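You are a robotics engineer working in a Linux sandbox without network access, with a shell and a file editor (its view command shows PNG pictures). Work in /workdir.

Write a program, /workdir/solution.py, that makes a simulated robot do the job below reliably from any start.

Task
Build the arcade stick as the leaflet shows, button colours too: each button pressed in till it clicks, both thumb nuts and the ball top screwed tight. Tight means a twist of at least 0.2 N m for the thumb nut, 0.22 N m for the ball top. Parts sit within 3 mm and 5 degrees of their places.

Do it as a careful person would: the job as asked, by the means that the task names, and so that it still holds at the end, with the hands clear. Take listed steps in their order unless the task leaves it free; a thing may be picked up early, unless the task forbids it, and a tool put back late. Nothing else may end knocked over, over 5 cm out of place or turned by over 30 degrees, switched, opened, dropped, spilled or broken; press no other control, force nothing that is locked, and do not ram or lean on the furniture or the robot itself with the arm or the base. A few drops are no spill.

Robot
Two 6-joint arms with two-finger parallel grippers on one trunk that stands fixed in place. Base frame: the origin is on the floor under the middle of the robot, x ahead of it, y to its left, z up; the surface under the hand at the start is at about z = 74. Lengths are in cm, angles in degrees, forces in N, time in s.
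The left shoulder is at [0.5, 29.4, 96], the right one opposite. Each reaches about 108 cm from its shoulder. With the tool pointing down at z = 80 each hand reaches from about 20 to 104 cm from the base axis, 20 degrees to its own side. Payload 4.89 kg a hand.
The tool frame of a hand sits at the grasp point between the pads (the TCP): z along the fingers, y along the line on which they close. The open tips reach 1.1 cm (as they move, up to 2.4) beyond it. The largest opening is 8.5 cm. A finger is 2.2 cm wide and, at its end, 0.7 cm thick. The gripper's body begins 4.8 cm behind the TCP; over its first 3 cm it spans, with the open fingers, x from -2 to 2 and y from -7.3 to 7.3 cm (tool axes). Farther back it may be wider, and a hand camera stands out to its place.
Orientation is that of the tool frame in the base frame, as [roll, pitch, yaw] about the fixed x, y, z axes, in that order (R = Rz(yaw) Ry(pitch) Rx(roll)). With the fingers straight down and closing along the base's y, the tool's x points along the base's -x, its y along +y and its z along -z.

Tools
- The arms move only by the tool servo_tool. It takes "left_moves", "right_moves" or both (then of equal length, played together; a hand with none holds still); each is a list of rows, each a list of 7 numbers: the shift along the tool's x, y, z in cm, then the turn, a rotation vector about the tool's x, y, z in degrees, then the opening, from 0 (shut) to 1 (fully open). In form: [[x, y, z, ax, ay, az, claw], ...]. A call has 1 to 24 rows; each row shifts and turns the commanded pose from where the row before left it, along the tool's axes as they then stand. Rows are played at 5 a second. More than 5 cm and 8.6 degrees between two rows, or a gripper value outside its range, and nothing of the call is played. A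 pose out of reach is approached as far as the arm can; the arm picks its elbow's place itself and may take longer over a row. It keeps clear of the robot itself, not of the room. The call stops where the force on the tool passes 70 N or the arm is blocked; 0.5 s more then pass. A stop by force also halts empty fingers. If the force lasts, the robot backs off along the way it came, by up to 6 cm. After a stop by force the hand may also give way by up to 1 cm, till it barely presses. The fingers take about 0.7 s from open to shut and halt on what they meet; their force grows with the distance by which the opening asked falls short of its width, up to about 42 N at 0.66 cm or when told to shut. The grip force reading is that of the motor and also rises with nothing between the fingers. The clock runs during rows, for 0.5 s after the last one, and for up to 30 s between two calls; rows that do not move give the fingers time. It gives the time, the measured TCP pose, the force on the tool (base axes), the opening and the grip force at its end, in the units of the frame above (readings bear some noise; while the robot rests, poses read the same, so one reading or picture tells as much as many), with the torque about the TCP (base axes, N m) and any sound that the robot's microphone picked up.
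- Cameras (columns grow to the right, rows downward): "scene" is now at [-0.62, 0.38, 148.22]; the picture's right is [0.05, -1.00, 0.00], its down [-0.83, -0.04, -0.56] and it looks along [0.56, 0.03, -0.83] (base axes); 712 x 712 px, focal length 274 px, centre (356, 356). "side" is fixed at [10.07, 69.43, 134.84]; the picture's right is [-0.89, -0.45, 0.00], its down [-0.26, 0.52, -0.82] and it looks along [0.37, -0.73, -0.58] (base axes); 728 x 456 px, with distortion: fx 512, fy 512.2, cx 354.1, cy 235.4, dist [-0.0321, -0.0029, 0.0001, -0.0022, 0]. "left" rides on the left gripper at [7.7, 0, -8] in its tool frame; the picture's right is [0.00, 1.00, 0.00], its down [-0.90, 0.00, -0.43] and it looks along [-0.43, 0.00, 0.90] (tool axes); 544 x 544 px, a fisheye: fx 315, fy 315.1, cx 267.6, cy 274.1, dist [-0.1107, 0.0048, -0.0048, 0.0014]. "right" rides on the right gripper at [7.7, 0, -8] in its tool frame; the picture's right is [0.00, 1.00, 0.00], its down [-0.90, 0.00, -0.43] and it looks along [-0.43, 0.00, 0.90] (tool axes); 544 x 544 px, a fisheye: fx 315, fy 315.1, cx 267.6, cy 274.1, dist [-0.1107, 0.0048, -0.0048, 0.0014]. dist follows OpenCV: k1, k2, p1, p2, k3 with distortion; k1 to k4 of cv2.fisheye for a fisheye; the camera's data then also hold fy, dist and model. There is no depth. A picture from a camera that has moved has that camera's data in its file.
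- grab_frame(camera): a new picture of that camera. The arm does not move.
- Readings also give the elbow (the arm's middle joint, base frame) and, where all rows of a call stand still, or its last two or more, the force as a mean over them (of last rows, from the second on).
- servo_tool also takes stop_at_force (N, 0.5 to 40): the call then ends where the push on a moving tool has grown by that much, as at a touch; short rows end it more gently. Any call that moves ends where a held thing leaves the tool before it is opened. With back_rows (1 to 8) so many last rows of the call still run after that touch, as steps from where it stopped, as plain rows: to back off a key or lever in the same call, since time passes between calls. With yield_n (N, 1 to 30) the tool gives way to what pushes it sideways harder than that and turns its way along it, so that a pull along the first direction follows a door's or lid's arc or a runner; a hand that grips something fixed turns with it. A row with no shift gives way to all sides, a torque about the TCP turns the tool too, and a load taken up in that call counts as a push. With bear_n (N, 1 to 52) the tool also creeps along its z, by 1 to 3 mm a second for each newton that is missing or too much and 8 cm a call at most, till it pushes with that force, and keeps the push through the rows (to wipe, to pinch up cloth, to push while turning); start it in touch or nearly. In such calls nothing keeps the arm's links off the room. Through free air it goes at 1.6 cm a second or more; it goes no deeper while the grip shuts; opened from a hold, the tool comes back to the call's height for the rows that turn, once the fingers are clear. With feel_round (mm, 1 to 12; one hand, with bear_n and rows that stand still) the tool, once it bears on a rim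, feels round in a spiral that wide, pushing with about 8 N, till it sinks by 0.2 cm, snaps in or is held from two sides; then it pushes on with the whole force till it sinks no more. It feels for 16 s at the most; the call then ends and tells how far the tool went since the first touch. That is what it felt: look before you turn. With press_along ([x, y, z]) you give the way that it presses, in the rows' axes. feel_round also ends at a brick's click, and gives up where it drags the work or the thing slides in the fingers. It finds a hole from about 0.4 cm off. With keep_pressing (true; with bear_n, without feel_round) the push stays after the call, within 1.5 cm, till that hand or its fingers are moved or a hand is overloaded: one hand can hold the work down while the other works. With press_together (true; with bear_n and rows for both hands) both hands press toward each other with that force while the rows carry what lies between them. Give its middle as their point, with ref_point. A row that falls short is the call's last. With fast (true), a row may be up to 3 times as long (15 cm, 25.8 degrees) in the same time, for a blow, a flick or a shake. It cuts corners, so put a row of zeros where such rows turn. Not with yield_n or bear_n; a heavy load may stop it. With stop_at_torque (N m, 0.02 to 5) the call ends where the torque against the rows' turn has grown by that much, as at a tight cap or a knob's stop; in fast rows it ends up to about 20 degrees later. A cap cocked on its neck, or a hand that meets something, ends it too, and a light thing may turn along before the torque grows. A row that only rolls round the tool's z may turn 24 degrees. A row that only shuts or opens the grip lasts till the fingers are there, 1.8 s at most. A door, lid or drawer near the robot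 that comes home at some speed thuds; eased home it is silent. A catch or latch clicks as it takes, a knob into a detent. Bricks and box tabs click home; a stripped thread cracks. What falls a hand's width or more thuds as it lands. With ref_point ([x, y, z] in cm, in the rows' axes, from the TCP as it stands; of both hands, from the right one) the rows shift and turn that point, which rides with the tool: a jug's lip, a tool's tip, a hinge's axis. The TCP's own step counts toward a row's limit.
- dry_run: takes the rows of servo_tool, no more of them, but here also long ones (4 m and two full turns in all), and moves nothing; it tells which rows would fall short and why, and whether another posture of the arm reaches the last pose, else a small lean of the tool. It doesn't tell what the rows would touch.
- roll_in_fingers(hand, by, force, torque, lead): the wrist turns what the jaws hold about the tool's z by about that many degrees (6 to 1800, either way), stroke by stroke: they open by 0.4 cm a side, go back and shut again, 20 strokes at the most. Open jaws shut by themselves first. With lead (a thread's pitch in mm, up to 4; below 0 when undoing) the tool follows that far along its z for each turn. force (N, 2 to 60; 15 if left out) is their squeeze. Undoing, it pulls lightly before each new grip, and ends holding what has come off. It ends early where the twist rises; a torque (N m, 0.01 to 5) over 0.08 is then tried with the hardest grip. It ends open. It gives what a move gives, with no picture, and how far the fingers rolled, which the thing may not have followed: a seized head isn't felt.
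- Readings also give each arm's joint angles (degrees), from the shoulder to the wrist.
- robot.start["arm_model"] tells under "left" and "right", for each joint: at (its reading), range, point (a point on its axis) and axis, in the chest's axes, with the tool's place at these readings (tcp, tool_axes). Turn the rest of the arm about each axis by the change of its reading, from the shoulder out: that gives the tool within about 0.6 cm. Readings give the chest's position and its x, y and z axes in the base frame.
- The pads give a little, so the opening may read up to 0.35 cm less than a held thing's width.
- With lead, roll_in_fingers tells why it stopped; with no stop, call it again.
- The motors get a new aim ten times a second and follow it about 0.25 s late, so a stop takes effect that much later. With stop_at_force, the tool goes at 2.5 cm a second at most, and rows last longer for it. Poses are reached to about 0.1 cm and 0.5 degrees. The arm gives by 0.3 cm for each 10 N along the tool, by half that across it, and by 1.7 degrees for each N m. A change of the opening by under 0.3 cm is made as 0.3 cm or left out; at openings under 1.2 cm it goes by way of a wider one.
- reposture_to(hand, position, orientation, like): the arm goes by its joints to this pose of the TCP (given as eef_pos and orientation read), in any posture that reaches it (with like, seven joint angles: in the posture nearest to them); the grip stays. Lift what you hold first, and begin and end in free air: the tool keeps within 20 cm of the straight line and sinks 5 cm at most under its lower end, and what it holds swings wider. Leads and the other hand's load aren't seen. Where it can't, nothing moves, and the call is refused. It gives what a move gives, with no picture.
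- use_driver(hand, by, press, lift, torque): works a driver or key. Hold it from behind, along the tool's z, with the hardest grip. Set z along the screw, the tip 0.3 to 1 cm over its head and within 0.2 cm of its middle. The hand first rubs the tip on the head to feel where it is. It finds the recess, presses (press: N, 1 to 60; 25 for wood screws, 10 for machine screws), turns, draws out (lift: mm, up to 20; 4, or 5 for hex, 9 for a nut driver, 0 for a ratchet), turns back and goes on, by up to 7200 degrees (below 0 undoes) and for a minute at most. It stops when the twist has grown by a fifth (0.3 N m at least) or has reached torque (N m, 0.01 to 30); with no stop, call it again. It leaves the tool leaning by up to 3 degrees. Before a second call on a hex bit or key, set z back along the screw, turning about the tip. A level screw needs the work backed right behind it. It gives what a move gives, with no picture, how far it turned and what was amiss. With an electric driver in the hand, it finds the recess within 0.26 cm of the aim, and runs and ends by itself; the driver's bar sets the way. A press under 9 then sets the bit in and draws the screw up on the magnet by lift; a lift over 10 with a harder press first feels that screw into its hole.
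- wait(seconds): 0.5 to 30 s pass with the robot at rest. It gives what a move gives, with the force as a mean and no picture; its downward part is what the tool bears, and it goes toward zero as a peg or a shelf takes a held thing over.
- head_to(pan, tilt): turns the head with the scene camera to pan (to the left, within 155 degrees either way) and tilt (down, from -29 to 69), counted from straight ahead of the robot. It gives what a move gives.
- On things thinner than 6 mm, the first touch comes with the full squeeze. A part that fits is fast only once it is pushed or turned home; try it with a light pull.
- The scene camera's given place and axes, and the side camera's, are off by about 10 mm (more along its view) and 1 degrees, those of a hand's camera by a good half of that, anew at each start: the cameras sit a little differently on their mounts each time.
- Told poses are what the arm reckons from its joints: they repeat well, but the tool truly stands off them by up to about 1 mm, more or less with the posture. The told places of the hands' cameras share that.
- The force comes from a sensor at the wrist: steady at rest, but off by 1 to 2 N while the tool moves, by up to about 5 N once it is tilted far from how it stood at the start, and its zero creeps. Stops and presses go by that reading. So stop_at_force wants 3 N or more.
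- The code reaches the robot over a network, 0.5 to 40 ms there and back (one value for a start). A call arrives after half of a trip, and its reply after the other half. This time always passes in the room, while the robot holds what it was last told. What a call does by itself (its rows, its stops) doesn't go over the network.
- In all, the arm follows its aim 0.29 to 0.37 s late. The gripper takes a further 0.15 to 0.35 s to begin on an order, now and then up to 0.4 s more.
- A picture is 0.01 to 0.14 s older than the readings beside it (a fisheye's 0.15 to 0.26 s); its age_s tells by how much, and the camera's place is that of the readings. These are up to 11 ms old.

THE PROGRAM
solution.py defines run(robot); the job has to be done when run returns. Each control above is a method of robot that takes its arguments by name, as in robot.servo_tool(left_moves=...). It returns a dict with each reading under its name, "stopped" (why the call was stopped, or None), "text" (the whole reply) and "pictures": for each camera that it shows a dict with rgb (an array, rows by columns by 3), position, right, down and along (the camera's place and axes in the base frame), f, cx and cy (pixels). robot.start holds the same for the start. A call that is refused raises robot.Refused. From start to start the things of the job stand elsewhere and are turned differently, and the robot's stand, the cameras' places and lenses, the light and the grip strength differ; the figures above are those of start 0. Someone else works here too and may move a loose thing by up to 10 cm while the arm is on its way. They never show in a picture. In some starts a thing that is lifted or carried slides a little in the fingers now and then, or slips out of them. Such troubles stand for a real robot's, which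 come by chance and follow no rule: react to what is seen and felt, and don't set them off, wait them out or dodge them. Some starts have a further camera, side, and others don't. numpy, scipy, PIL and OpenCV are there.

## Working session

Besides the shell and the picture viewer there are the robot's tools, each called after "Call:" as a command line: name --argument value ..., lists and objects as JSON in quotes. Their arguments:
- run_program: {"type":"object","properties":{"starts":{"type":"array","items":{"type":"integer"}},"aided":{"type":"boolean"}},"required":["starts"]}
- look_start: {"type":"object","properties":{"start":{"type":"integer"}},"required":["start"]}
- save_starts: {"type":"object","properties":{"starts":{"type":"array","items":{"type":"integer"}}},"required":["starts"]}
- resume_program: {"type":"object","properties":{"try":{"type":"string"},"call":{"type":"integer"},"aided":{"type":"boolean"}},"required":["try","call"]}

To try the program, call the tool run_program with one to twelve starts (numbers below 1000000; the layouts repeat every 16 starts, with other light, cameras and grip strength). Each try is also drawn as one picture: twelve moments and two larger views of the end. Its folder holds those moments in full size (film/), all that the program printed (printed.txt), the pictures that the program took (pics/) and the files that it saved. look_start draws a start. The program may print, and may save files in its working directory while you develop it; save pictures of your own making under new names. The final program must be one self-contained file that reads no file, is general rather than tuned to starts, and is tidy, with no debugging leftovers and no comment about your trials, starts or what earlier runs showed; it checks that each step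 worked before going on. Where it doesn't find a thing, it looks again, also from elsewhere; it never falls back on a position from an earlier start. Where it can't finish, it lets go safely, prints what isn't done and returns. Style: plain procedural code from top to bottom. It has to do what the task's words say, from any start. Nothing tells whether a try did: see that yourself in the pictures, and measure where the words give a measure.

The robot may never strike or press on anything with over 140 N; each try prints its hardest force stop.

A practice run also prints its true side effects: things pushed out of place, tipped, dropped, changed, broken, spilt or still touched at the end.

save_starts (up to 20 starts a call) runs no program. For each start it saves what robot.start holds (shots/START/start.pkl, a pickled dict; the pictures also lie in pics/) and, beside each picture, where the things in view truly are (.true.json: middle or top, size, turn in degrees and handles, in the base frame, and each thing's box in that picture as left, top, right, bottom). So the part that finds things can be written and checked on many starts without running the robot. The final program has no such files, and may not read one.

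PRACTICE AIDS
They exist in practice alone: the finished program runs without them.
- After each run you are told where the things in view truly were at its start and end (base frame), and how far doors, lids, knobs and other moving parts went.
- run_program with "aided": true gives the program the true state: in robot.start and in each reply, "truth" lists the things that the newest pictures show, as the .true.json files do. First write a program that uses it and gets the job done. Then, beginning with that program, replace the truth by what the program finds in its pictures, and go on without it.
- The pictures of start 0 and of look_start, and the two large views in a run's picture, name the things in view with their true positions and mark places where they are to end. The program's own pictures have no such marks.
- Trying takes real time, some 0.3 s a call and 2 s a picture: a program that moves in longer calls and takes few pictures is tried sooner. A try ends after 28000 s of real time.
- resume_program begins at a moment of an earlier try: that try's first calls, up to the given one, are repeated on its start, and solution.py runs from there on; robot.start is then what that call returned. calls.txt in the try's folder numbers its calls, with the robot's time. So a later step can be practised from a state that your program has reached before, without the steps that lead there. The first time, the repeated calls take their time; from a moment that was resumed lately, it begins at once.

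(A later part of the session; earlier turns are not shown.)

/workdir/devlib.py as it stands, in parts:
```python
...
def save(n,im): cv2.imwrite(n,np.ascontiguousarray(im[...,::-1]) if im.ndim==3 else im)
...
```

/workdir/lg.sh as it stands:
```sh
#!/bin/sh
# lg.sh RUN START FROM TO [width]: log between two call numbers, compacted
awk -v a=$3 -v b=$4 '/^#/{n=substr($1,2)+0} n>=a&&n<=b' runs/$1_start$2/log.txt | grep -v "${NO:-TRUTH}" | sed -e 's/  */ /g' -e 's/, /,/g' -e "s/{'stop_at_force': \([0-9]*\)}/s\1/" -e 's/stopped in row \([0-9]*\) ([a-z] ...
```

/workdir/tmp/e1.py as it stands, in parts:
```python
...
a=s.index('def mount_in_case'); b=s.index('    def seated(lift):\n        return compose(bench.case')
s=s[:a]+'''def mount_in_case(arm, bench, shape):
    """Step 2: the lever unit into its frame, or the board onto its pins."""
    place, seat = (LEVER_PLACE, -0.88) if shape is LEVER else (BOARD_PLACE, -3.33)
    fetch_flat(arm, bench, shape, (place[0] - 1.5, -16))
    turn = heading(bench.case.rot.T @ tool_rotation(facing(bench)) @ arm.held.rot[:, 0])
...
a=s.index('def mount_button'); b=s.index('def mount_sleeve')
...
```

```bash
cd /workdir; for s in 116 119 115 112 117 113 114 118 110 111 108; do echo "== $s"; grep -n '!!!!' runs/018_start$s/log.txt | cut -c1-140 | tail -12; done; grep -n "force" runs/018_start119/log.txt | grep -iv "stop_at_force" | head
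```

```text
== 116
290:!!!! DROP thumb nut 6 16 [46.5  1.4 85.3]
292:!!!! thumb nut: the thumb nut slipped out of the fingers
399:!!!! DROP small button 14 16 [61.8  0.8 85.2]
401:!!!! white button: the small button slipped out of the fingers
860:!!!! DROP washer 4 22 [ 44.3 -26.5  87.2]
862:!!!! dust washer: the washer slipped out of the fingers
884:!!!! dust washer: the fingers did not shut on the washer
905:!!!! dust washer: the fingers did not shut on the washer
925:!!!! dust washer: the fingers did not shut on the washer
945:!!!! dust washer: the fingers did not shut on the washer
948:!!!! Not done: dust washer, ball top, clear the way
949:!!!! cpu 103 s, real 1758 s
== 119
534:!!!! DROP button 10 14 [46.3  0.3 86.5]
536:!!!! green button: the button slipped out of the fingers
813:!!!! DROP sleeve 10 20 [34.7  3.5 89.2]
815:!!!! shaft sleeve: the sleeve slipped out of the fingers
891:!!!! DROP washer 6 22 [ 35.8 -15.9  87.2]
893:!!!! dust washer: the washer slipped out of the fingers
911:!!!! dust washer: the fingers did not shut on the washer
931:!!!! dust washer: the fingers did not shut on the washer
950:!!!! dust washer: the fingers did not shut on the washer
970:!!!! dust washer: the fingers did not shut on the washer
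973:!!!! Not done: dust washer, ball top, clear the way
974:!!!! cpu 104 s, real 1864 s
== 115
130:!!!! DROP top panel 11 20 [45.5 12.3 87.1]
133:!!!! top panel: the top panel slipped out of the fingers
217:!!!! DROP thumb nut 10 16 [37.4 10.6 85.3]
219:!!!! thumb nut: the thumb nut slipped out of the fingers
232:!!!! thumb nut: the fingers did not shut on the thumb nut
245:!!!! thumb nut: the fingers did not shut on the thumb nut
258:!!!! thumb nut: the fingers did not shut on the thumb nut
271:!!!! thumb nut: the fingers did not shut on the thumb nut
274:!!!! Not done: thumb nut, thumb nut, white button, black button, white button, blue button, red button, yellow button, green button, blu
275:!!!! cpu 25 s, real 376 s
== 112
95:!!!! encoder board: the encoder board slipped out of the fingers
240:!!!! thumb nut: the fingers did not shut on the thumb nut
300:!!!! DROP thumb nut 11 15 [62.1 -5.9 85.2]
302:!!!! thumb nut: the thumb nut slipped out of the fingers
398:!!!! DROP small button 11 15 [61.6  4.5 86.3]
400:!!!! black button: the small button slipped out of the fingers
413:!!!! black button: the fingers did not shut on the small button
426:!!!! black button: the fingers did not shut on the small button
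439:!!!! black button: the fingers did not shut on the small button
452:!!!! black button: the fingers did not shut on the small button
455:!!!! Not done: black button, white button, blue button, red button, yellow button, green button, blue button, red button, yellow button,
456:!!!! cpu 55 s, real 1230 s
== 117
57:!!!! DROP lever unit 8 15 [62.9 17.8 86.1]
59:!!!! lever unit: the lever unit slipped out of the fingers
328:!!!! black button: the fingers did not shut on the small button
347:!!!! DROP small button 9 16 [66.8  7.  85.7]
349:!!!! black button: the small button slipped out of the fingers
377:!!!! black button: the fingers did not shut on the small button
390:!!!! black button: the fingers did not shut on the small button
403:!!!! black button: the fingers did not shut on the small button
406:!!!! Not done: black button, white button, blue button, red button, yellow button, green button, blue button, red button, yellow button,
407:!!!! cpu 43 s, real 1107 s
== 113
52:!!!! DROP lever unit 8 14 [50.3  7.6 86.1]
55:!!!! lever unit: the lever unit slipped out of the fingers
254:!!!! DROP thumb nut 9 17 [ 46.1 -13.4  85.3]
256:!!!! thumb nut: the thumb nut slipped out of the fingers
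441:!!!! thumb nut: no yellow thumb nut was found
627:!!!! thumb nut: no yellow thumb nut was found
813:!!!! thumb nut: no yellow thumb nut was found
994:!!!! thumb nut: no yellow thumb nut was found
995:!!!! Not done: thumb nut, white button, black button, white button, blue button, red button, yellow button, green button, blue button, r
996:!!!! cpu 257 s, real 1901 s
== 114
151:!!!! DROP top panel 13 20 [56.1 12.6 87.1]
153:!!!! top panel: the top panel slipped out of the fingers
162:!!!! top panel: a finger met something beside the top panel
175:!!!! top panel: a finger met something beside the top panel
187:!!!! top panel: a finger met something beside the top panel
198:!!!! top panel: a finger met something beside the top panel
201:!!!! Not done: top panel, clear the way, find the small parts, thumb nut, thumb nut, white button, black button, white button, blue butt
202:!!!! cpu 15 s, real 276 s
== 118
92:!!!! encoder board: the encoder board slipped out of the fingers
122:!!!! encoder board: the encoder board was not found
150:!!!! encoder board: the encoder board was not found
178:!!!! encoder board: the encoder board was not found
206:!!!! encoder board: the encoder board was not found
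207:!!!! Not done: encoder board, top panel, clear the way, find the small parts, thumb nut, thumb nut, white button, black button, white bu
208:!!!! cpu 79 s, real 359 s
== 110
117:!!!! encoder board: the encoder board slipped out of the fingers
266:!!!! DROP thumb nut 4 12 [40.6 11.2 85.2]
268:!!!! thumb nut: the thumb nut slipped out of the fingers
287:!!!! thumb nut: the fingers did not shut on the thumb nut
399:!!!! DROP small button 15 18 [56.5 12.8 85.2]
401:!!!! white button: the small button slipped out of the fingers
425:!!!! white button: the small button sits askew in the fingers
460:!!!! white button: the button did not click in
470:!!!! white button: a finger met something beside the small button
482:!!!! white button: a finger met something beside the small button
485:!!!! Not done: white button, black button, white button, blue button, red button, yellow button, green button, blue button, red button, 
486:!!!! cpu 80 s, real 1231 s
== 111
97:!!!! encoder board: the encoder board slipped out of the fingers
261:!!!! DROP thumb nut 5 17 [ 43.9 -13.6  85.2]
263:!!!! thumb nut: the thumb nut slipped out of the fingers
455:!!!! DROP button 10 16 [56.5  5.  85.8]
457:!!!! red button: the button slipped out of the fingers
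477:!!!! DROP button 9 14 [57.4  7.6 86.3]
479:!!!! red button: the button slipped out of the fingers
492:!!!! red button: a finger met something beside the button
506:!!!! red button: a finger met something beside the button
519:!!!! red button: a finger met something beside the button
522:!!!! Not done: red button, yellow button, green button, blue button, red button, yellow button, green button, check the buttons, shaft s
523:!!!! cpu 83 s, real 1297 s
== 108
250:!!!! thumb nut: the fingers did not shut on the thumb nut
557:!!!! DROP button 9 16 [54.8  0.5 85.7]
559:!!!! yellow button: the button slipped out of the fingers
581:!!!! DROP button 6 18 [ 67.8 -13.6  86.3]
584:!!!! yellow button: the button slipped out of the fingers
795:!!!! yellow button: no yellow button was found
874:!!!! yellow button: no yellow button was found
953:!!!! yellow button: no yellow button was found
1032:!!!! yellow button: no yellow button was found
1106:!!!! yellow button: no yellow button was found
1107:!!!! Not done: yellow button, green button, check the buttons, shaft sleeve, dust washer, ball top, clear the way
1108:!!!! cpu 139 s, real 1917 s
259:#190 328/537 R screw_on {'by': 1800, 'force': 15, 'torque': 0.28, 'lead': 1.0} [39.66, 20.85, 82.86] [179.7, 0.4, 80.2] F [0.1, -0.2, -0.1] Tz -0.01 g 3.81 0.1 fingers rolled: 1000.0 | strokes: 7
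261:#191 392/667 R screw_on {'by': 1800, 'force': 15, 'torque': 0.28, 'lead': 1.0} [39.68, 20.88, 82.55] [-179.8, 1.0, 80.5] F [-0.2, 0.4, 0.4] Tz 0.0 g 3.81 0.0 fingers rolled: 900.0 | strokes: 6
263:#192 431/742 R screw_on {'by': 1800, 'force': 15, 'torque': 0.28, 'lead': 1.0} [39.71, 20.88, 82.5] [-179.3, -0.4, -174.1] F [-0.2, 0.5, 0.6] Tz 0.0 g 3.81 0.1 fingers rolled: 303.0 | strokes: 4 | stopped: the twist at the wrist rose to the torque asked for
314:#231 553/906 R screw_on {'by': 1800, 'force': 15, 'torque': 0.28, 'lead': 1.0} [52.04, -0.9, 83.02] [179.1, -0.5, 60.1] F [0.2, 0.5, 0.7] Tz 0.0 g 3.88 0.1 fingers rolled: 1020.0 | strokes: 7
316:#232 618/986 R screw_on {'by': 1800, 'force': 15, 'torque': 0.28, 'lead': 1.0} [52.02, -0.91, 82.82] [179.4, -0.2, 60.2] F [0.0, 0.9, 0.4] Tz 0.0 g 3.88 0.1 fingers rolled: 900.0 | strokes: 6
318:#233 655/1035 R screw_on {'by': 1800, 'force': 15, 'torque': 0.28, 'lead': 1.0} [52.04, -0.88, 82.8] [-179.6, 0.9, -156.7] F [-0.4, 0.7, 0.2] Tz 0.01 g 3.92 0.0 fingers rolled: 256.0 | strokes: 4 | stopped: the twist at the wrist rose to the torque asked for
929:#705 1372/1806 R set_gap<grasp<fetch_round  [36.51, -12.0, 77.19] [179.9, -0.1, -150.2] F [-1.2, 0.3, 3.7] Tz -0.01 g 0.0 19.1 stops so far: 1, the hardest at 70 N | stopped in row 1 (right hand): the force on the tool passed its limit at 70 N (the readings are from after the stop); the commanded pose is now the measured one
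```

```bash
cd /workdir; grep -n "DROP washer" -A50 runs/018_start119/log.txt | head -1; NO=XX ./lg.sh 018 119 675 710; echo; NO=XX ./lg.sh 018 116 650 675
```

```text
891:!!!! DROP washer 6 22 [ 35.8 -15.9  87.2]
#675 1330 R move<travel<look_closely [45.49,17.35,88.23] y-169 g 8.5 0.1 
#676 pic 116 look_closely<see_on_panel<mount_washer
#677 1333 R move<travel<look_closely [45.45,17.44,88.18] y-99 g 8.5 0.0 
#678 pic 117 look_closely<see_on_panel<mount_washer
 = fit_flat <see_panel top panel [45.89,9.97,79.7] rv[0.2,-0.1,-91.0] sup 0.95 n297 d[-0.01,0.02,-0.02]
 = fit_edges <see_on_panel [45.49,17.49,80.75] rv[-0.0,-0.0,-0.0] sup 0.55 n68 d[0.06,0.04,-0.05]
#680 1335 R move<travel<look_closely [37.44,-10.38,86.65] y-117 g 8.5 0.0 
#681 pic 118 look_closely<find_round<fetch_round
#682 1338 R move<travel<look_closely [37.46,-10.37,86.56] y172 g 8.5 0.0 
#683 pic 119 look_closely<find_round<fetch_round
 = recognise <find_round want black near [ 36. -11.9]: black washer [36.38,-11.96,74.75] rv[-0.0,-0.0,-0.0] sup 0.89 n131 tilt 0 1.3s
 = choose_grip <fetch_round [36.38,-11.96,76.8] rv[46.6,-173.9,-0.0] gap 5.2 room 3.80 cost 0.0
#686 1342 R move<travel<grasp [36.39,-11.92,85.67] y-150 g 5.25 0.0 
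#687 1346 R feel_down<grasp<fetch_round s5 [36.4,-11.98,76.78] y-149 g 5.25 0.0 
#688 1348 R set_gap<grasp<fetch_round [36.45,-11.95,77.2] y-149 F [-0.6,0.6,2.1] g 0.0 18.9 stopped in row 1 (right hand): the held thing left the tool; the commanded pose is now the measured one
 TRUTH dust washer [36.4,-12.0,74.7] y-101 t0
!!!! dust washer: the fingers did not shut on the washer
#689 1350 R set_gap<release<recover [36.45,-11.95,77.23] y-149 F [-0.4,-0.1,3.5] g 0.59 0.0 
#690 1351 R move<release<recover [36.44,-11.98,86.6] y-149 g 0.59 0.1 
#690 STEP mount_washer []
#692 1354 R move<travel<look_closely [45.37,17.54,88.12] y-168 g 8.5 0.1 
#693 pic 120 look_closely<see_on_panel<mount_washer
#694 1357 R move<travel<look_closely [45.35,17.44,88.13] y-99 g 8.5 0.1 
#695 pic 121 look_closely<see_on_panel<mount_washer
 = fit_flat <see_panel top panel [45.9,10.0,79.71] rv[0.1,-0.0,-91.0] sup 0.95 n269 d[0.01,0.02,-0.01]
 = fit_edges <see_on_panel [45.49,17.51,80.75] rv[0.0,0.0,-0.0] sup 0.58 n72 d[0.04,0.04,-0.06]
#697 1359 R move<travel<look_closely [36.47,-11.97,86.53] y-118 g 8.5 0.0 
#698 pic 122 look_closely<find_round<fetch_round
#699 1362 R move<travel<look_closely [36.46,-12.0,86.61] y171 g 8.5 0.0 
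#700 pic 123 look_closely<find_round<fetch_round
 = recognise <find_round want black near [ 35.9 -12.1]: black washer [36.46,-12.04,74.68] rv[-0.0,-0.0,-0.0] sup 0.88 n130 tilt 0 1.3s
 = choose_grip <fetch_round [36.46,-12.04,76.8] rv[46.6,-173.9,-0.0] gap 5.2 room 3.83 cost 0.0
#703 1366 R move<travel<grasp [36.51,-11.96,85.59] y-150 g 5.25 0.0 
#704 1370 R feel_down<grasp<fetch_round s5 [36.53,-12.01,76.86] y-150 Tz 0.02 g 5.25 0.0 
#705 1372 R set_gap<grasp<fetch_round [36.51,-12.0,77.19] y-150 F [-1.2,0.3,3.7] g 0.0 19.1 stops so far: 1,the hardest at 70 N | stopped in row 1 (right hand): the force on the tool passed its limit at 70 N (the readings are from after the stop); the commande
 TRUTH dust washer [36.7,-12.4,74.7] y-104 t0
!!!! dust washer: the fingers did not shut on the washer
#706 1373 R set_gap<release<recover [36.6,-11.98,77.25] y-150 g 0.59 0.1 stops so far: 1,the hardest at 70 N
#707 1375 R move<release<recover [36.55,-11.93,86.62] y-150 Tz -0.02 g 0.59 0.0 stops so far: 1,the hardest at 70 N
#707 STEP mount_washer []
#709 1378 R move<travel<look_closely [45.4,17.52,88.13] y-169 g 8.5 0.0 stops so far: 1,the hardest at 70 N
#710 pic 124 look_closely<see_on_panel<mount_washer

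#650 1283 R set_gap<dropping<move [45.89,-20.88,87.33] y-179 g 0.0 18.6 
!!!! dust washer: the washer slipped out of the fingers
#650 STEP mount_washer []
#652 1286 R move<travel<look_closely [55.54,12.47,88.16] y-177 g 8.51 0.1 
#653 pic 109 look_closely<see_on_panel<mount_washer
#654 1289 R move<travel<look_closely [55.6,12.3,88.18] y-107 Tz 0.02 g 8.51 0.1 
#655 pic 110 look_closely<see_on_panel<mount_washer
 = fit_flat <see_panel top panel [56.08,4.91,79.74] rv[-0.0,-0.0,-90.8] sup 0.94 n282 d[0.0,0.0,-0.0]
 = fit_edges <see_on_panel [55.64,12.41,80.82] rv[-0.0,-0.0,-0.0] sup 0.59 n73 d[0.08,0.02,-0.02]
#657 1292 R move<travel<look_closely [45.85,-20.89,86.78] y-134 g 8.51 0.1 
#658 pic 111 look_closely<find_round<fetch_round
#659 1295 R move<travel<look_closely [45.91,-20.96,86.55] y155 Tz 0.02 g 8.51 0.1 
#660 pic 112 look_closely<find_round<fetch_round
 = recognise <find_round want black near [ 45.9 -21. ]: None 2.1s
#662 1298 R move<travel<look_closely [44.12,-23.81,86.7] y152 Tz 0.02 g 8.51 0.0 
#663 pic 113 look_closely<find_round<fetch_round
#664 1301 R move<travel<look_closely [44.08,-23.68,86.58] y-137 g 8.51 0.1 
#665 pic 114 look_closely<find_round<fetch_round
 = recognise <find_round want black near [ 44. -24.]: black washer [44.33,-23.75,75.29] rv[-15.3,9.4,52.7] sup 0.93 n138 tilt 17 1.5s
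 = choose_grip <stand_up [44.37,-23.21,77.64] rv[84.4,-146.1,21.1] gap 5.2 room 1.13 cost 0.0
#667 1305 R move<travel<grasp [44.41,-23.28,85.62] [-172.4,-15.7,-121.0] Tz 0.04 g 5.25 0.0 
#668 1309 R feel_down<grasp<stand_up s5 [44.39,-23.36,77.64] [-172.4,-15.6,-121.0] Tz 0.05 g 5.25 0.0 
#669 1311 R set_gap<grasp<stand_up [44.4,-23.35,77.68] [-172.4,-15.6,-121.0] Tz 0.02 g 0.0 25.1 
!!!! dust washer: the fingers did not shut on the washer
#670 1313 R set_gap<release<recover [44.4,-23.31,77.7] [-172.5,-15.4,-121.0] F [1.2,0.6,2.5] Tz 0.02 g 0.58 0.1 
 TRUTH dust washer [44.3,-23.8,75.2] y-93 t16
#671 1314 R move<release<recover [44.43,-23.33,86.64] [-172.5,-15.5,-121.0] Tz 0.02 g 0.61 0.1 
#671 STEP mount_washer []
#673 1317 R move<travel<look_closely [55.54,12.3,88.05] y-107 Tz 0.03 g 8.48 0.1 
#674 pic 115 look_closely<see_on_panel<mount_washer
#675 1320 R move<travel<look_closely [55.57,12.47,88.14] y-177 g 8.48 0.0 
```

```bash
cd /workdir; for x in "115 217" "110 266" "108 236" "112 225"; do set -- $x; echo "== $1"; sed -n "$2,$(($2+24))p" runs/018_start$1/log.txt | grep -E "recognise|choose_grip|set_gap|feel_down|TRUTH|pic" | sed -e 's/  */ /g' | cut -c1-250; done
```

```text
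== 115
#156 203/271 R set_gap<dropping<move [39.39, 15.55, 85.39] [179.7, 0.0, -179.2] F [-0.7, -0.5, 0.1] Tz 0.01 g 0.0 22.3 
#157 204/272 R set_gap<release<recover [39.39, 15.55, 85.39] [179.7, 0.0, -179.2] F [-0.8, -0.6, 0.2] Tz 0.02 g 0.8 0.1 
#161 pic 42 look_closely<find_round<fetch_round
#163 pic 43 look_closely<find_round<fetch_round
 = recognise <find_round want yellow near [39.5 15.5]: yellow thumb nut [39.46, 15.33, 79.14] rv[124.4, 86.0, -44.6] sup 0.89 n17 tilt 140 3.3s
 = choose_grip <stand_up [39.45, 15.32, 82.24] rv[-102.4, 147.6, 0.4] gap 4.0 room 0.26 cost 0.0 0.2s
#166 218/292 R feel_down<grasp<stand_up {'stop_at_force': 5} [39.5, 15.31, 82.28] [179.9, 0.4, -110.4] F [-0.7, -0.6, 0.0] Tz 0.03 g 3.9 0.1 
#167 220/295 R set_gap<grasp<stand_up [39.48, 15.32, 82.28] [179.8, 0.4, -110.4] F [-1.3, 0.0, 0.2] Tz 0.03 g 0.58 27.1 
#168 221/298 R set_gap<release<recover [39.48, 15.32, 82.28] [179.8, 0.4, -110.4] F [-0.4, -0.3, 0.3] Tz 0.03 g 1.28 0.1 
#172 pic 44 look_closely<find_round<fetch_round
#174 pic 45 look_closely<find_round<fetch_round
 = recognise <find_round want yellow near [39.5 15.3]: yellow thumb nut [39.23, 15.46, 79.19] rv[147.7, 56.5, -50.4] sup 0.79 n19 tilt 142 3.2s
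 = choose_grip <stand_up [39.17, 15.41, 82.27] rv[-65.2, 165.7, 1.2] gap 4.0 room 0.28 cost 0.0 0.2s
== 110
#203 306/435 R set_gap<dropping<move [42.72, 16.02, 85.25] [180.0, -0.2, 179.8] F [0.0, -0.1, 0.2] Tz -0.02 g 0.0 18.6 
#204 307/436 R set_gap<release<recover [42.72, 16.02, 85.25] [180.0, -0.2, 179.8] F [0.0, 0.0, 0.1] Tz -0.02 g 0.81 0.0 
#208 pic 51 look_closely<find_round<fetch_round
#210 pic 52 look_closely<find_round<fetch_round
 = recognise <find_round want yellow near [42.7 16. ]: None 1.2s
#213 pic 53 look_closely<find_round<fetch_round
#215 pic 54 look_closely<find_round<fetch_round
 = recognise <find_round want yellow near [39.8 9.8]: yellow thumb nut [39.94, 9.87, 75.27] rv[-0.0, 0.0, 0.0] sup 0.86 n156 tilt 0 1.3s
 = choose_grip <fetch_round [39.94, 9.87, 77.43] rv[0.0, 180.0, 0.0] gap 4.0 room 1.14 cost 0.0 0.4s
#219 326/458 R feel_down<grasp<fetch_round {'stop_at_force': 5} [39.92, 9.93, 77.47] [-179.9, 0.0, 179.9] F [0.1, 0.0, -0.1] Tz 0.01 g 4.0 0.0 
 TRUTH thumb nut [31.7, 7.2, 75.3] y20 t0
#220 327/459 R set_gap<grasp<fetch_round [39.91, 9.92, 77.46] [-179.9, 0.0, 179.9] F [0.3, -0.2, -0.3] Tz 0.01 g 0.0 19.7 
#221 328/461 R set_gap<release<recover [39.91, 9.91, 77.47] [-179.9, 0.0, 179.9] F [0.1, -0.2, -0.4] Tz 0.01 g 0.81 0.1 
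== 108
#175 223/301 R set_gap<dropping<move [48.37, 18.33, 85.09] [179.8, 0.0, -178.8] F [-0.3, -0.5, -0.5] Tz 0.0 g 0.0 20.2 
#176 224/302 R set_gap<release<recover [48.38, 18.33, 85.09] [179.8, 0.0, -178.8] F [-0.3, -0.7, -0.7] Tz 0.0 g 0.79 0.0 
#180 pic 47 look_closely<find_round<fetch_round
#182 pic 48 look_closely<find_round<fetch_round
 = recognise <find_round want yellow near [48.3 18.3]: yellow thumb nut [48.97, 17.33, 78.79] rv[-0.5, 61.6, 0.3] sup 0.61 n22 tilt 62 3.0s
 = choose_grip <stand_up [49.36, 17.33, 82.26] rv[179.0, 1.1, -18.2] gap 3.3 room 0.55 cost 0.0 0.2s
#185 239/323 R feel_down<grasp<stand_up {'stop_at_force': 5} [49.36, 17.33, 82.24] [180.0, 11.3, 0.7] F [-0.8, 0.2, 0.0] Tz 0.0 g 3.31 0.0 
#186 241/325 R set_gap<grasp<stand_up [49.36, 17.33, 82.24] [180.0, 11.3, 0.7] F [-0.6, 0.0, 0.0] Tz -0.01 g 0.0 18.9 
#187 242/325 R set_gap<release<recover [49.36, 17.33, 82.24] [180.0, 11.3, 0.7] F [-0.7, 0.1, 0.2] Tz 0.0 g 0.79 0.0 
#191 pic 49 look_closely<find_round<fetch_round
#193 pic 50 look_closely<find_round<fetch_round
 = recognise <find_round want yellow near [49.4 17.3]: None 3.0s
#196 pic 51 look_closely<find_round<fetch_round
== 112
#169 pic 44 survey<take_over
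#172 pic 45 survey<take_over
#175 pic 46 look_closely<find_round<fetch_round
#177 pic 47 look_closely<find_round<fetch_round
 = recognise <find_round want yellow near [36.2 -7.7]: yellow thumb nut [36.39, -7.64, 75.15] rv[0.0, 0.0, 0.0] sup 0.88 n157 tilt 0 1.3s
 = choose_grip <fetch_round [36.39, -7.64, 77.4] rv[46.6, -173.9, -0.0] gap 4.0 room 1.47 cost 0.0 0.7s
#181 234/314 R feel_down<grasp<fetch_round {'stop_at_force': 5} [36.5, -7.59, 77.48] [179.9, 0.0, -149.8] F [0.6, -0.1, 1.4] Tz 0.01 g 3.96 0.1 
 TRUTH thumb nut [38.6, -0.1, 75.3] y-129 t0
#182 236/316 R set_gap<grasp<fetch_round [36.51, -7.6, 77.38] [179.9, 0.0, -150.3] F [0.1, -0.6, 1.1] Tz 0.0 g 0.0 17.8 
#183 237/317 R set_gap<release<recover [36.51, -7.6, 77.39] [179.9, 0.0, -150.3] F [0.2, -0.5, 1.1] Tz 0.01 g 0.8 0.1 
#187 pic 48 look_closely<find_round<fetch_round
#189 pic 49 look_closely<find_round<fetch_round
 = recognise <find_round want yellow near [36.4 -7.6]: None 1.4s
```

```bash
cd /workdir; for x in "112 398" "117 315" "117 347" ; do set -- $x; echo "== $1"; sed -n "$2,$(($2+30))p" runs/018_start$1/log.txt | grep -E "recognise|choose_grip|set_gap<grasp|TRUTH|pic" | sed -e 's/  */ /g' | cut -c1-250; done; cat runs/01[5-8]*/log.txt | grep "= recognise" | grep -v None | sed -e 's/.*\]: \([a-z]*\) \([a-z ]*\) \[.* n\([0-9]*\) tilt \([0-9]*\).*/\2 \3 \4 \1/' | awk '{n=$(NF-2); if(n<75) print}' | sort | uniq -c | sort -k2 | head -70
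```

```text
== 112
#309 pic 65 look_closely<find_round<fetch_round
#311 pic 66 look_closely<find_round<fetch_round
 = recognise <find_round want black near [61.4 4.3]: black small button [61.42, 4.19, 80.07] rv[-0.0, 0.0, 0.0] sup 0.39 n66 tilt 0 2.3s
 = choose_grip <fetch_round [61.42, 4.19, 82.49] rv[90.0, -155.9, -0.0] gap 4.2 room 0.58 cost 0.0 1.0s
#316 838/1166 R set_gap<grasp<fetch_round [61.44, 4.23, 82.6] [179.8, 0.1, -120.1] F [0.8, -0.9, 3.0] Tz 0.0 g 1.92 22.0 
#321 pic 67 look_closely<find_round<fetch_round
#323 pic 68 look_closely<find_round<fetch_round
 = recognise <find_round want black near [61.4 4.4]: black small button [61.37, 4.18, 80.02] rv[-0.0, 0.0, 0.0] sup 0.39 n66 tilt 0 2.1s
 = choose_grip <fetch_round [61.37, 4.18, 82.44] rv[76.1, -163.1, -0.0] gap 4.2 room 0.53 cost 0.0 1.0s
#328 855/1187 R set_gap<grasp<fetch_round [61.4, 4.22, 82.56] [179.9, 0.1, -130.0] F [2.8, -1.7, 3.8] Tz -0.01 g 1.88 21.4 heard: snap
== 117
#238 pic 52 look_closely<find_round<fetch_round
#240 pic 53 look_closely<find_round<fetch_round
 = recognise <find_round want black near [50.4 -9.5]: black small button [50.37, -9.45, 75.89] rv[0.0, -0.0, -0.0] sup 0.49 n82 tilt 0 1.3s
 = choose_grip <fetch_round [50.37, -9.45, 78.31] rv[90.0, -155.9, -0.0] gap 4.2 room 0.77 cost 0.0 1.0s
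#245 642/1004 R set_gap<grasp<fetch_round [50.38, -9.49, 78.29] [180.0, -0.1, -120.2] F [0.0, 0.1, -0.2] Tz 0.0 g 0.0 21.4 
#250 pic 54 look_closely<find_round<fetch_round
#252 pic 55 look_closely<find_round<fetch_round
 = recognise <find_round want black near [50.4 -9.5]: None 2.1s
#255 pic 56 look_closely<find_round<fetch_round
#257 pic 57 look_closely<find_round<fetch_round
 = recognise <find_round want black near [51.7 -0.2]: black small button [51.74, -0.28, 75.92] rv[0.0, -0.0, -0.0] sup 0.49 n82 tilt 0 1.3s
 = choose_grip <fetch_round [51.74, -0.28, 78.31] rv[46.6, -173.9, -0.0] gap 4.2 room 1.83 cost 0.0 0.9s
#262 664/1027 R set_gap<grasp<fetch_round [51.77, -0.21, 78.24] [-179.9, -0.2, -149.9] F [-0.5, -0.3, 0.2] Tz -0.01 g 2.77 26.7 
== 117
#269 pic 58 look_closely<find_round<fetch_round
#271 pic 59 look_closely<find_round<fetch_round
 = recognise <find_round want black near [71.5 9.3]: None 1.8s
#274 pic 60 look_closely<find_round<fetch_round
#276 pic 61 look_closely<find_round<fetch_round
 = recognise <find_round want black near [60.7 -8.4]: yellow small button [60.63, -8.15, 76.17] rv[0.0, -0.0, 0.0] sup 0.40 n68 tilt 0 1.5s
#279 pic 62 look_closely<find_round<fetch_round
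#281 pic 63 look_closely<find_round<fetch_round
 = recognise <find_round want black near [55.2 -6.1]: white small button [55.08, -6.07, 75.86] rv[-0.0, -0.0, 0.0] sup 0.65 n111 tilt 0 2.0s
#284 pic 64 look_closely<find_round<fetch_round
#286 pic 65 look_closely<find_round<fetch_round
 = recognise <find_round want black near [63.2 7.9]: black small button [63.04, 8.01, 80.13] rv[-0.0, 0.0, -0.0] sup 0.34 n59 tilt 0 1.7s
 = choose_grip <fetch_round [63.04, 8.01, 82.54] rv[46.6, -173.9, -0.0] gap 4.2 room 2.65 cost 0.0 0.8s
#291 706/1071 R set_gap<grasp<fetch_round [63.02, 7.99, 82.58] [-179.8, 0.1, -150.1] F [0.1, -0.1, 0.0] Tz -0.02 g 0.0 14.7 
      1 button 32 144 black
      1 button 65 136 red
      1 sleeve 72 0 black
      1 sleeve 73 0 black
      1 small button 52 0 red
      1 small button 53 0 black
      2 small button 55 0 black
      2 small button 56 0 black
      2 small button 58 0 black
      3 small button 59 0 black
      1 small button 60 0 black
      2 small button 66 0 black
      1 small button 67 0 black
      1 small button 68 0 yellow
      1 small button 71 0 black
      1 small button 72 0 black
      1 small button 73 0 black
      2 small button 74 0 black
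      1 thumb nut 16 141 yellow
      1 thumb nut 16 37 black
      1 thumb nut 16 38 black
      1 thumb nut 17 140 yellow
      1 thumb nut 17 141 yellow
      1 thumb nut 19 142 yellow
      1 thumb nut 22 62 yellow
      1 thumb nut 8 38 yellow
```

```bash
cd /workdir; python3 devlib.py runs/018_start112 2 1.6 120,120,420,420 65 66 && cp tmp/a.png tmp/a1.png; python3 devlib.py runs/018_start117 4 0.8 0,0,544,544 58 59 64 65 && cp tmp/a.png tmp/a2.png; cat runs/01[5-8]*/log.txt | grep "= recognise" | grep "black small" | sed -e 's/.*small button \[\([^]]*\)\].* sup \([0-9.]*\) n\([0-9]*\) tilt \([0-9]*\).*/\2 \3 \4 \1/' | sort -n | head -50
```

```text
0.31 53 0 62.91, 8.05, 80.41
0.32 55 0 56.64, -13.45, 75.98
0.32 55 0 63.01, 8.03, 80.13
0.33 56 0 56.58, -6.01, 75.74
0.33 56 0 61.29, 4.09, 80.25
0.34 58 0 46.73, -8.45, 75.99
0.34 58 0 61.26, 4.09, 80.31
0.34 59 0 63.04, 8.01, 80.13
0.35 59 0 46.7, -8.46, 76.07
0.35 59 0 56.8, -8.44, 75.88
0.35 60 0 46.78, -8.43, 75.95
0.39 66 0 61.37, 4.18, 80.02
0.39 66 0 61.42, 4.19, 80.07
0.39 67 0 47.51, -9.82, 75.89
0.42 71 0 56.45, -5.85, 75.65
0.42 72 0 47.4, -9.82, 75.9
0.42 73 0 41.52, -10.84, 75.82
0.43 74 0 56.66, -8.49, 75.94
0.44 75 0 50.33, -9.43, 75.84
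0.44 76 0 56.57, -8.45, 75.9
0.45 74 0 46.71, -8.49, 75.81
0.45 78 0 46.67, -8.49, 75.87
0.47 80 0 46.59, -8.5, 75.87
0.49 82 0 50.37, -9.45, 75.89
0.49 82 0 51.74, -0.28, 75.92
0.49 83 0 56.54, -13.44, 75.94
0.49 84 0 56.62, -8.52, 75.98
0.50 86 0 56.59, -13.47, 75.87
0.50 86 0 62.84, -25.87, 75.34
0.51 88 0 56.65, -13.55, 75.97
0.52 89 0 46.55, -8.52, 75.95
0.53 91 0 56.56, -8.56, 75.88
0.54 91 0 51.5, -13.64, 75.95
0.54 91 0 57.95, -19.68, 75.27
0.54 92 0 46.62, -8.58, 75.96
0.54 93 0 56.53, -8.55, 75.92
0.54 93 0 56.61, -8.47, 76.03
0.60 100 0 56.57, -13.56, 75.99
```

View /workdir/tmp/a1.png

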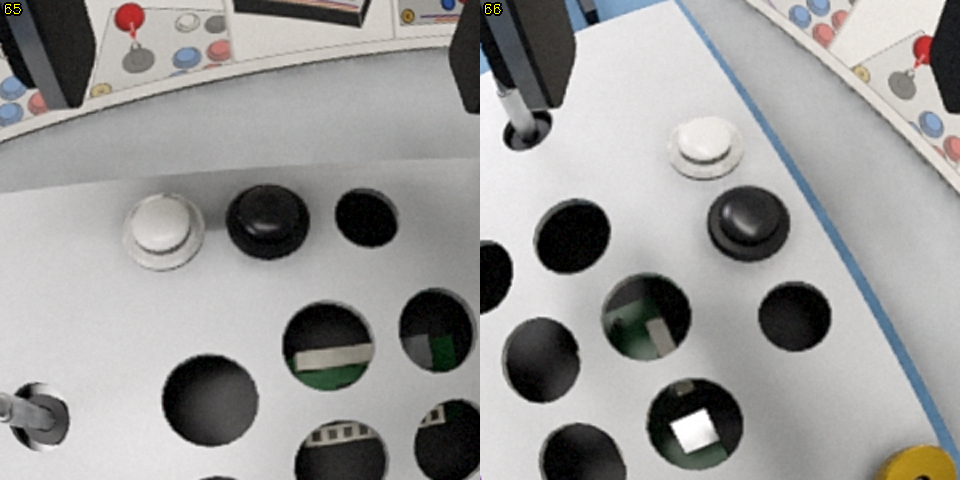

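View /workdir/tmp/a2.png

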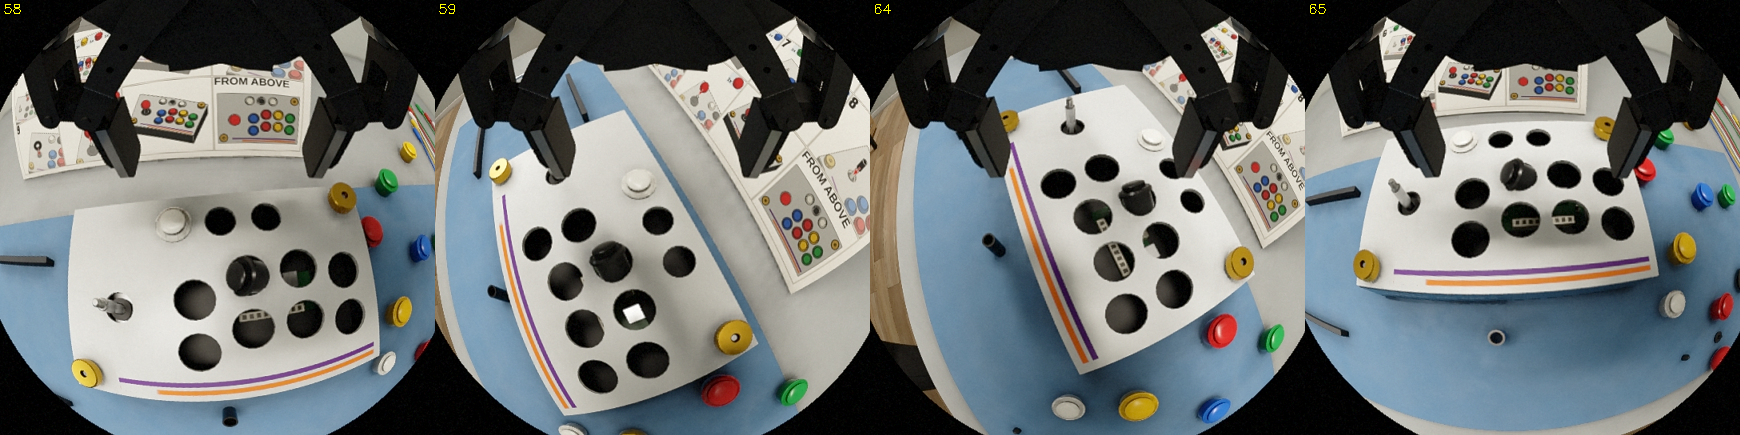

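```bash
cd /workdir; for f in runs/0*/log.txt; do n=$(grep -c "held thing left the tool" $f); if [ $n -gt 0 ]; then grep -n "held thing left the tool" $f | grep -v "dropping\|set_gap<grasp" | while IFS=: read ln rest; do echo "== $f"; sed -n "$((ln-3)),$((ln+1))p" $f | grep -v TRUTH | sed -e 's/  */ /g' | cut -c1-230; done; fi; done 2>/dev/null | head -90
```

```text
== runs/013_start48/log.txt
#31 44/47 L move<travel<grasp [34.58, 13.31, 85.5] [-180.0, -0.1, 174.6] F [-0.4, 0.0, 0.4] Tz 0.0 g 6.71 0.2 
#32 48/50 L feel_down<grasp<mount_in_case {'stop_at_force': 5} [34.57, 13.36, 78.33] [-180.0, -0.1, 174.6] F [-0.2, 0.4, 0.2] Tz 0.0 g 6.71 0.1 
#33 50/53 L set_gap<grasp<mount_in_case [34.56, 13.34, 78.34] [-179.9, -0.1, 174.6] F [-0.2, -0.1, 0.7] Tz 0.01 g 5.26 26.7 
#34 52/56 L move<travel<carry [48.86, 12.8, 86.05] [179.9, 0.0, 177.9] F [-0.2, 0.2, 0.4] Tz -0.01 g 0.31 1.9 stopped in row 9 (left hand): the held thing left the tool; the commanded pose is now the measured one
== runs/015_start77/log.txt
#429 888/1560 R feel_down<grasp<stand_up {'stop_at_force': 5} [26.72, -24.58, 78.05] [179.9, -18.2, -150.1] F [0.1, 0.2, 0.6] Tz -0.01 g 4.85 0.1 
#430 890/1564 R set_gap<grasp<stand_up [26.74, -24.56, 78.09] [179.8, -18.3, -150.0] F [-0.3, 0.1, 4.1] Tz -0.01 g 3.41 24.8 
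#431 895/1570 R move<travel<carry [30.16, 18.76, 80.61] [-179.9, -18.2, -90.3] F [0.8, 0.9, 0.4] Tz -0.01 g 0.48 2.1 stopped in row 21 (right hand): the held thing left the tool; the commanded pose is now the measured one
== runs/016_start86/log.txt
#143 184/248 R feel_down<grasp<fetch_round {'stop_at_force': 5} [33.92, 3.49, 77.53] [-180.0, 0.0, -139.8] F [-0.3, -0.1, 0.2] Tz 0.0 g 4.04 0.2 
#144 185/250 R set_gap<grasp<fetch_round [33.92, 3.48, 77.53] [-180.0, 0.0, -139.8] F [0.1, 0.2, 0.1] Tz 0.01 g 2.48 33.7 
#145 187/253 R move<travel<carry [36.41, 6.29, 85.35] [-179.9, 0.0, -146.4] F [-0.7, -0.1, -0.5] Tz -0.01 g 0.0 24.4 stopped in row 6 (right hand): the held thing left the tool; the commanded pose is now the measured one
== runs/016_start86/log.txt
#203 441/638 R feel_down<grasp<fetch_round {'stop_at_force': 5} [38.44, 12.32, 77.47] [-179.8, -0.2, -129.9] F [0.0, 0.9, -0.5] Tz 0.02 g 4.04 0.1 
#204 442/639 R set_gap<grasp<fetch_round [38.43, 12.32, 77.47] [-179.9, -0.2, -129.9] F [0.2, 0.8, -0.7] Tz 0.02 g 2.52 33.9 
#205 443/641 R move<travel<carry [38.61, 12.19, 85.23] [-179.8, 0.1, -130.3] F [0.0, 1.1, -1.4] Tz -0.01 g 0.0 25.9 stopped in row 5 (right hand): the held thing left the tool; the commanded pose is now the measured one
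== runs/018_start118/log.txt
#64 72/99 L feel_down<grasp<fetch_flat {'stop_at_force': 5} [39.91, 8.51, 77.11] [-179.9, -0.1, 90.0] F [0.6, -0.5, 0.2] Tz 0.01 g 5.0 0.1 
#65 73/102 L set_gap<grasp<fetch_flat [39.92, 8.51, 77.13] [-179.9, -0.1, 90.0] F [-0.1, -0.1, 0.6] Tz 0.01 g 3.6 21.2 
#66 76/105 L move<travel<carry [55.13, 6.2, 83.76] [-179.8, -0.1, 90.0] F [0.1, 0.0, -0.3] Tz 0.0 g 0.0 17.6 stopped in row 10 (left hand): the held thing left the tool; the commanded pose is now the measured one
```

```bash
cd /workdir; sed -n 250,330p runs/018_start113/log.txt | grep -E "recognise|choose_grip|set_gap<grasp|TRUTH|pic|!!!" | sed -e 's/  */ /g' | cut -c1-250 | head -24; grep "recognise" runs/018_start113/log.txt | grep "near \[ *4[5-7]" | sed -e 's/  */ /g' | cut -c1-200 | head; sed -n 150,166p runs/018_start114/log.txt | sed -e 's/  */ /g' | cut -c1-200;  sed -n 90,102p runs/018_start118/log.txt | sed -e 's/  */ /g' | cut -c1-200
```

```text
#186 422/657 R set_gap<grasp<fetch_round [29.18, -17.1, 77.51] [180.0, 0.0, -160.0] F [-0.5, 0.3, 1.1] Tz -0.01 g 2.52 20.8 
 TRUTH thumb nut [29.0, -17.2, 75.3] y98 t0
 TRUTH thumb nut [46.2, -13.7, 75.8] y30 t90
!!!! DROP thumb nut 9 17 [ 46.1 -13.4 85.3]
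!!!! thumb nut: the thumb nut slipped out of the fingers
#193 pic 46 look_closely<find_round<fetch_round
#195 pic 47 look_closely<find_round<fetch_round
 = recognise <find_round want yellow near [ 51.7 -12.1]: None 5.3s
#198 pic 48 look_closely<find_round<fetch_round
#200 pic 49 look_closely<find_round<fetch_round
 = recognise <find_round want yellow near [29.1 -3.6]: None 1.5s
#203 pic 50 look_closely<find_round<fetch_round
#205 pic 51 look_closely<find_round<fetch_round
 = recognise <find_round want yellow near [ 27.7 -22. ]: None 1.9s
#208 pic 52 look_closely<find_round<fetch_round
#210 pic 53 look_closely<find_round<fetch_round
 = recognise <find_round want yellow near [ 59.5 -38.6]: yellow button [59.21, -38.49, 76.1] rv[-0.0, -0.0, 0.0] sup 0.82 n168 tilt 0 1.5s
#213 pic 54 look_closely<find_round<fetch_round
#215 pic 55 look_closely<find_round<fetch_round
 = recognise <find_round want yellow near [ 46.3 -13.6]: None 2.0s
#218 pic 56 look_closely<find_round<fetch_round
#220 pic 57 look_closely<find_round<fetch_round
 = recognise <find_round want yellow near [ 44.1 -20.5]: yellow button [43.92, -20.57, 75.99] rv[-0.0, -0.0, 0.0] sup 0.77 n157 tilt 0 1.9s
#223 pic 58 survey<find_round<fetch_round
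 = recognise <find_round want yellow near [ 46.3 -13.6]: None 2.0s
 = recognise <find_round want yellow near [ 46.1 -13.8]: None 1.4s
 = recognise <find_round want yellow near [ 46.2 -13.5]: None 2.2s
 = recognise <find_round want yellow near [ 46.3 -13.7]: None 2.3s
 = recognise <find_round want yellow near [ 46.3 -13.6]: None 2.1s
 = recognise <find_round want yellow near [ 46.2 -13.7]: None 2.3s
 = recognise <find_round want yellow near [ 46.3 -13.7]: None 2.3s
 = recognise <find_round want yellow near [ 46.3 -13.7]: None 2.2s
 = recognise <find_round want yellow near [ 46.2 -13.6]: None 2.2s
 = recognise <find_round want yellow near [ 46.2 -13.4]: None 2.5s
 TRUTH top panel [56.0, 14.9, 80.3] y-74 t6
!!!! DROP top panel 13 20 [56.1 12.6 87.1]
#107 144/197 L set_gap<dropping<move [56.63, 8.19, 87.11] [-179.5, -0.2, -173.0] F [0.1, 1.7, 0.0] Tz -0.01 g 0.0 19.0 
!!!! top panel: the top panel slipped out of the fingers
#107 STEP mount_panel []
#109 146/198 L move<travel<look_closely [56.65, 8.18, 88.13] [179.9, -0.1, -166.2] F [-0.3, 0.5, 0.0] Tz -0.02 g 8.47 0.0 
#110 pic 28 look_closely<find_fallen<mount_panel
#111 148/202 L move<travel<look_closely [56.61, 8.24, 88.1] [-180.0, -0.1, 123.8] F [-0.2, 0.2, -0.4] Tz -0.01 g 8.47 0.1 
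#112 pic 29 look_closely<find_fallen<mount_panel
 = find_fallen <mount_panel top panel [55.93, 14.94, 80.5] rv[-3.5, 4.7, -73.7] sup 0.96 n636 2.2s
#113 154/209 L move<travel<grasp [57.21, 13.24, 86.5] [177.8, -5.2, -153.3] F [-0.3, 0.1, 0.8] Tz 0.0 g 7.0 0.1 
#114 155/212 L feel_down<grasp<mount_panel {'stop_at_force': 5} [57.24, 13.22, 84.3] [177.6, -5.1, -153.3] F [-0.1, 0.4, 2.3] Tz 0.0 g 7.0 0.3 stopped in row 7 (left hand): TOUCH
!!!! top panel: a finger met something beside the top panel
#115 157/215 L set_gap<release<recover [57.25, 13.21, 84.3] [177.7, -5.1, -153.3] F [0.5, -0.2, 1.2] Tz -0.02 g 7.67 0.0 
 TRUTH lever unit [55.4, 17.6, 79.4] y90 t1
#116 158/218 L move<release<recover [57.26, 13.22, 88.29] [177.7, -5.1, -153.3] F [-0.4, 0.6, 0.1] Tz 0.0 g 7.72 0.0 
 TRUTH lever unit [55.5, 17.6, 79.3] y90 t0
#66 76/105 L move<travel<carry [55.13, 6.2, 83.76] [-179.8, -0.1, 90.0] F [0.1, 0.0, -0.3] Tz 0.0 g 0.0 17.6 stopped in row 10 (left hand): the held thing left the tool; the commanded pose is now the 
 TRUTH encoder board [49.5, 7.1, 77.1] y-91 t90
!!!! encoder board: the encoder board slipped out of the fingers
#67 77/106 L set_gap<release<recover [55.14, 6.2, 83.74] [-179.8, -0.1, 90.0] F [-0.2, 0.2, -0.8] Tz 0.0 g 0.8 0.0 
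#68 78/108 L move<release<recover [55.13, 6.21, 87.75] [-179.9, 0.0, 90.0] F [0.0, -0.5, -0.3] Tz 0.0 g 0.8 0.1 
#68 STEP mount_in_case ['encoder board']
#70 80/109 L move<travel<look_closely [55.13, 6.2, 88.06] [-179.9, -0.1, 121.5] F [0.3, 0.2, -0.5] Tz -0.01 g 8.53 0.0 
#71 pic 18 look_closely<find_fallen<fetch_flat
#72 83/112 L move<travel<look_closely [55.14, 6.19, 88.07] [180.0, 0.0, -168.4] F [0.1, -0.4, -0.3] Tz -0.01 g 8.53 0.1 
#73 pic 19 look_closely<find_fallen<fetch_flat
 = find_fallen <fetch_flat encoder board None 18.6s
#75 103/143 L move<travel<find_in_view [39.87, 7.52, 87.52] [179.8, -0.2, -179.9] F [0.3, 0.2, -0.1] Tz 0.01 g 8.53 0.1 
#76 pic 20 find_in_view<fetch_flat<mount_in_case
```

```bash
cd /workdir; python3 devlib.py runs/018_start113 2 1.6 120,120,420,420 54 55 && cp tmp/a.png tmp/a1.png; python3 devlib.py runs/018_start114 2 1 0,0,544,544 28 29 && cp tmp/a.png tmp/a2.png;  python3 devlib.py runs/018_start118 2 1 0,0,544,544 18 19 && cp tmp/a.png tmp/a3.png; python3 -c "
from PIL import Image
ims=[Image.open(f'tmp/a{i}.png') for i in (1,2,3)]
W=max(i.width for i in ims); H=sum(i.height for i in ims)
o=Image.new('RGB',(W,H)); y=0
for i in ims: o.paste(i,(0,y)); y+=i.height
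o.save('tmp/a.png')"
```

```text
(no output)
```

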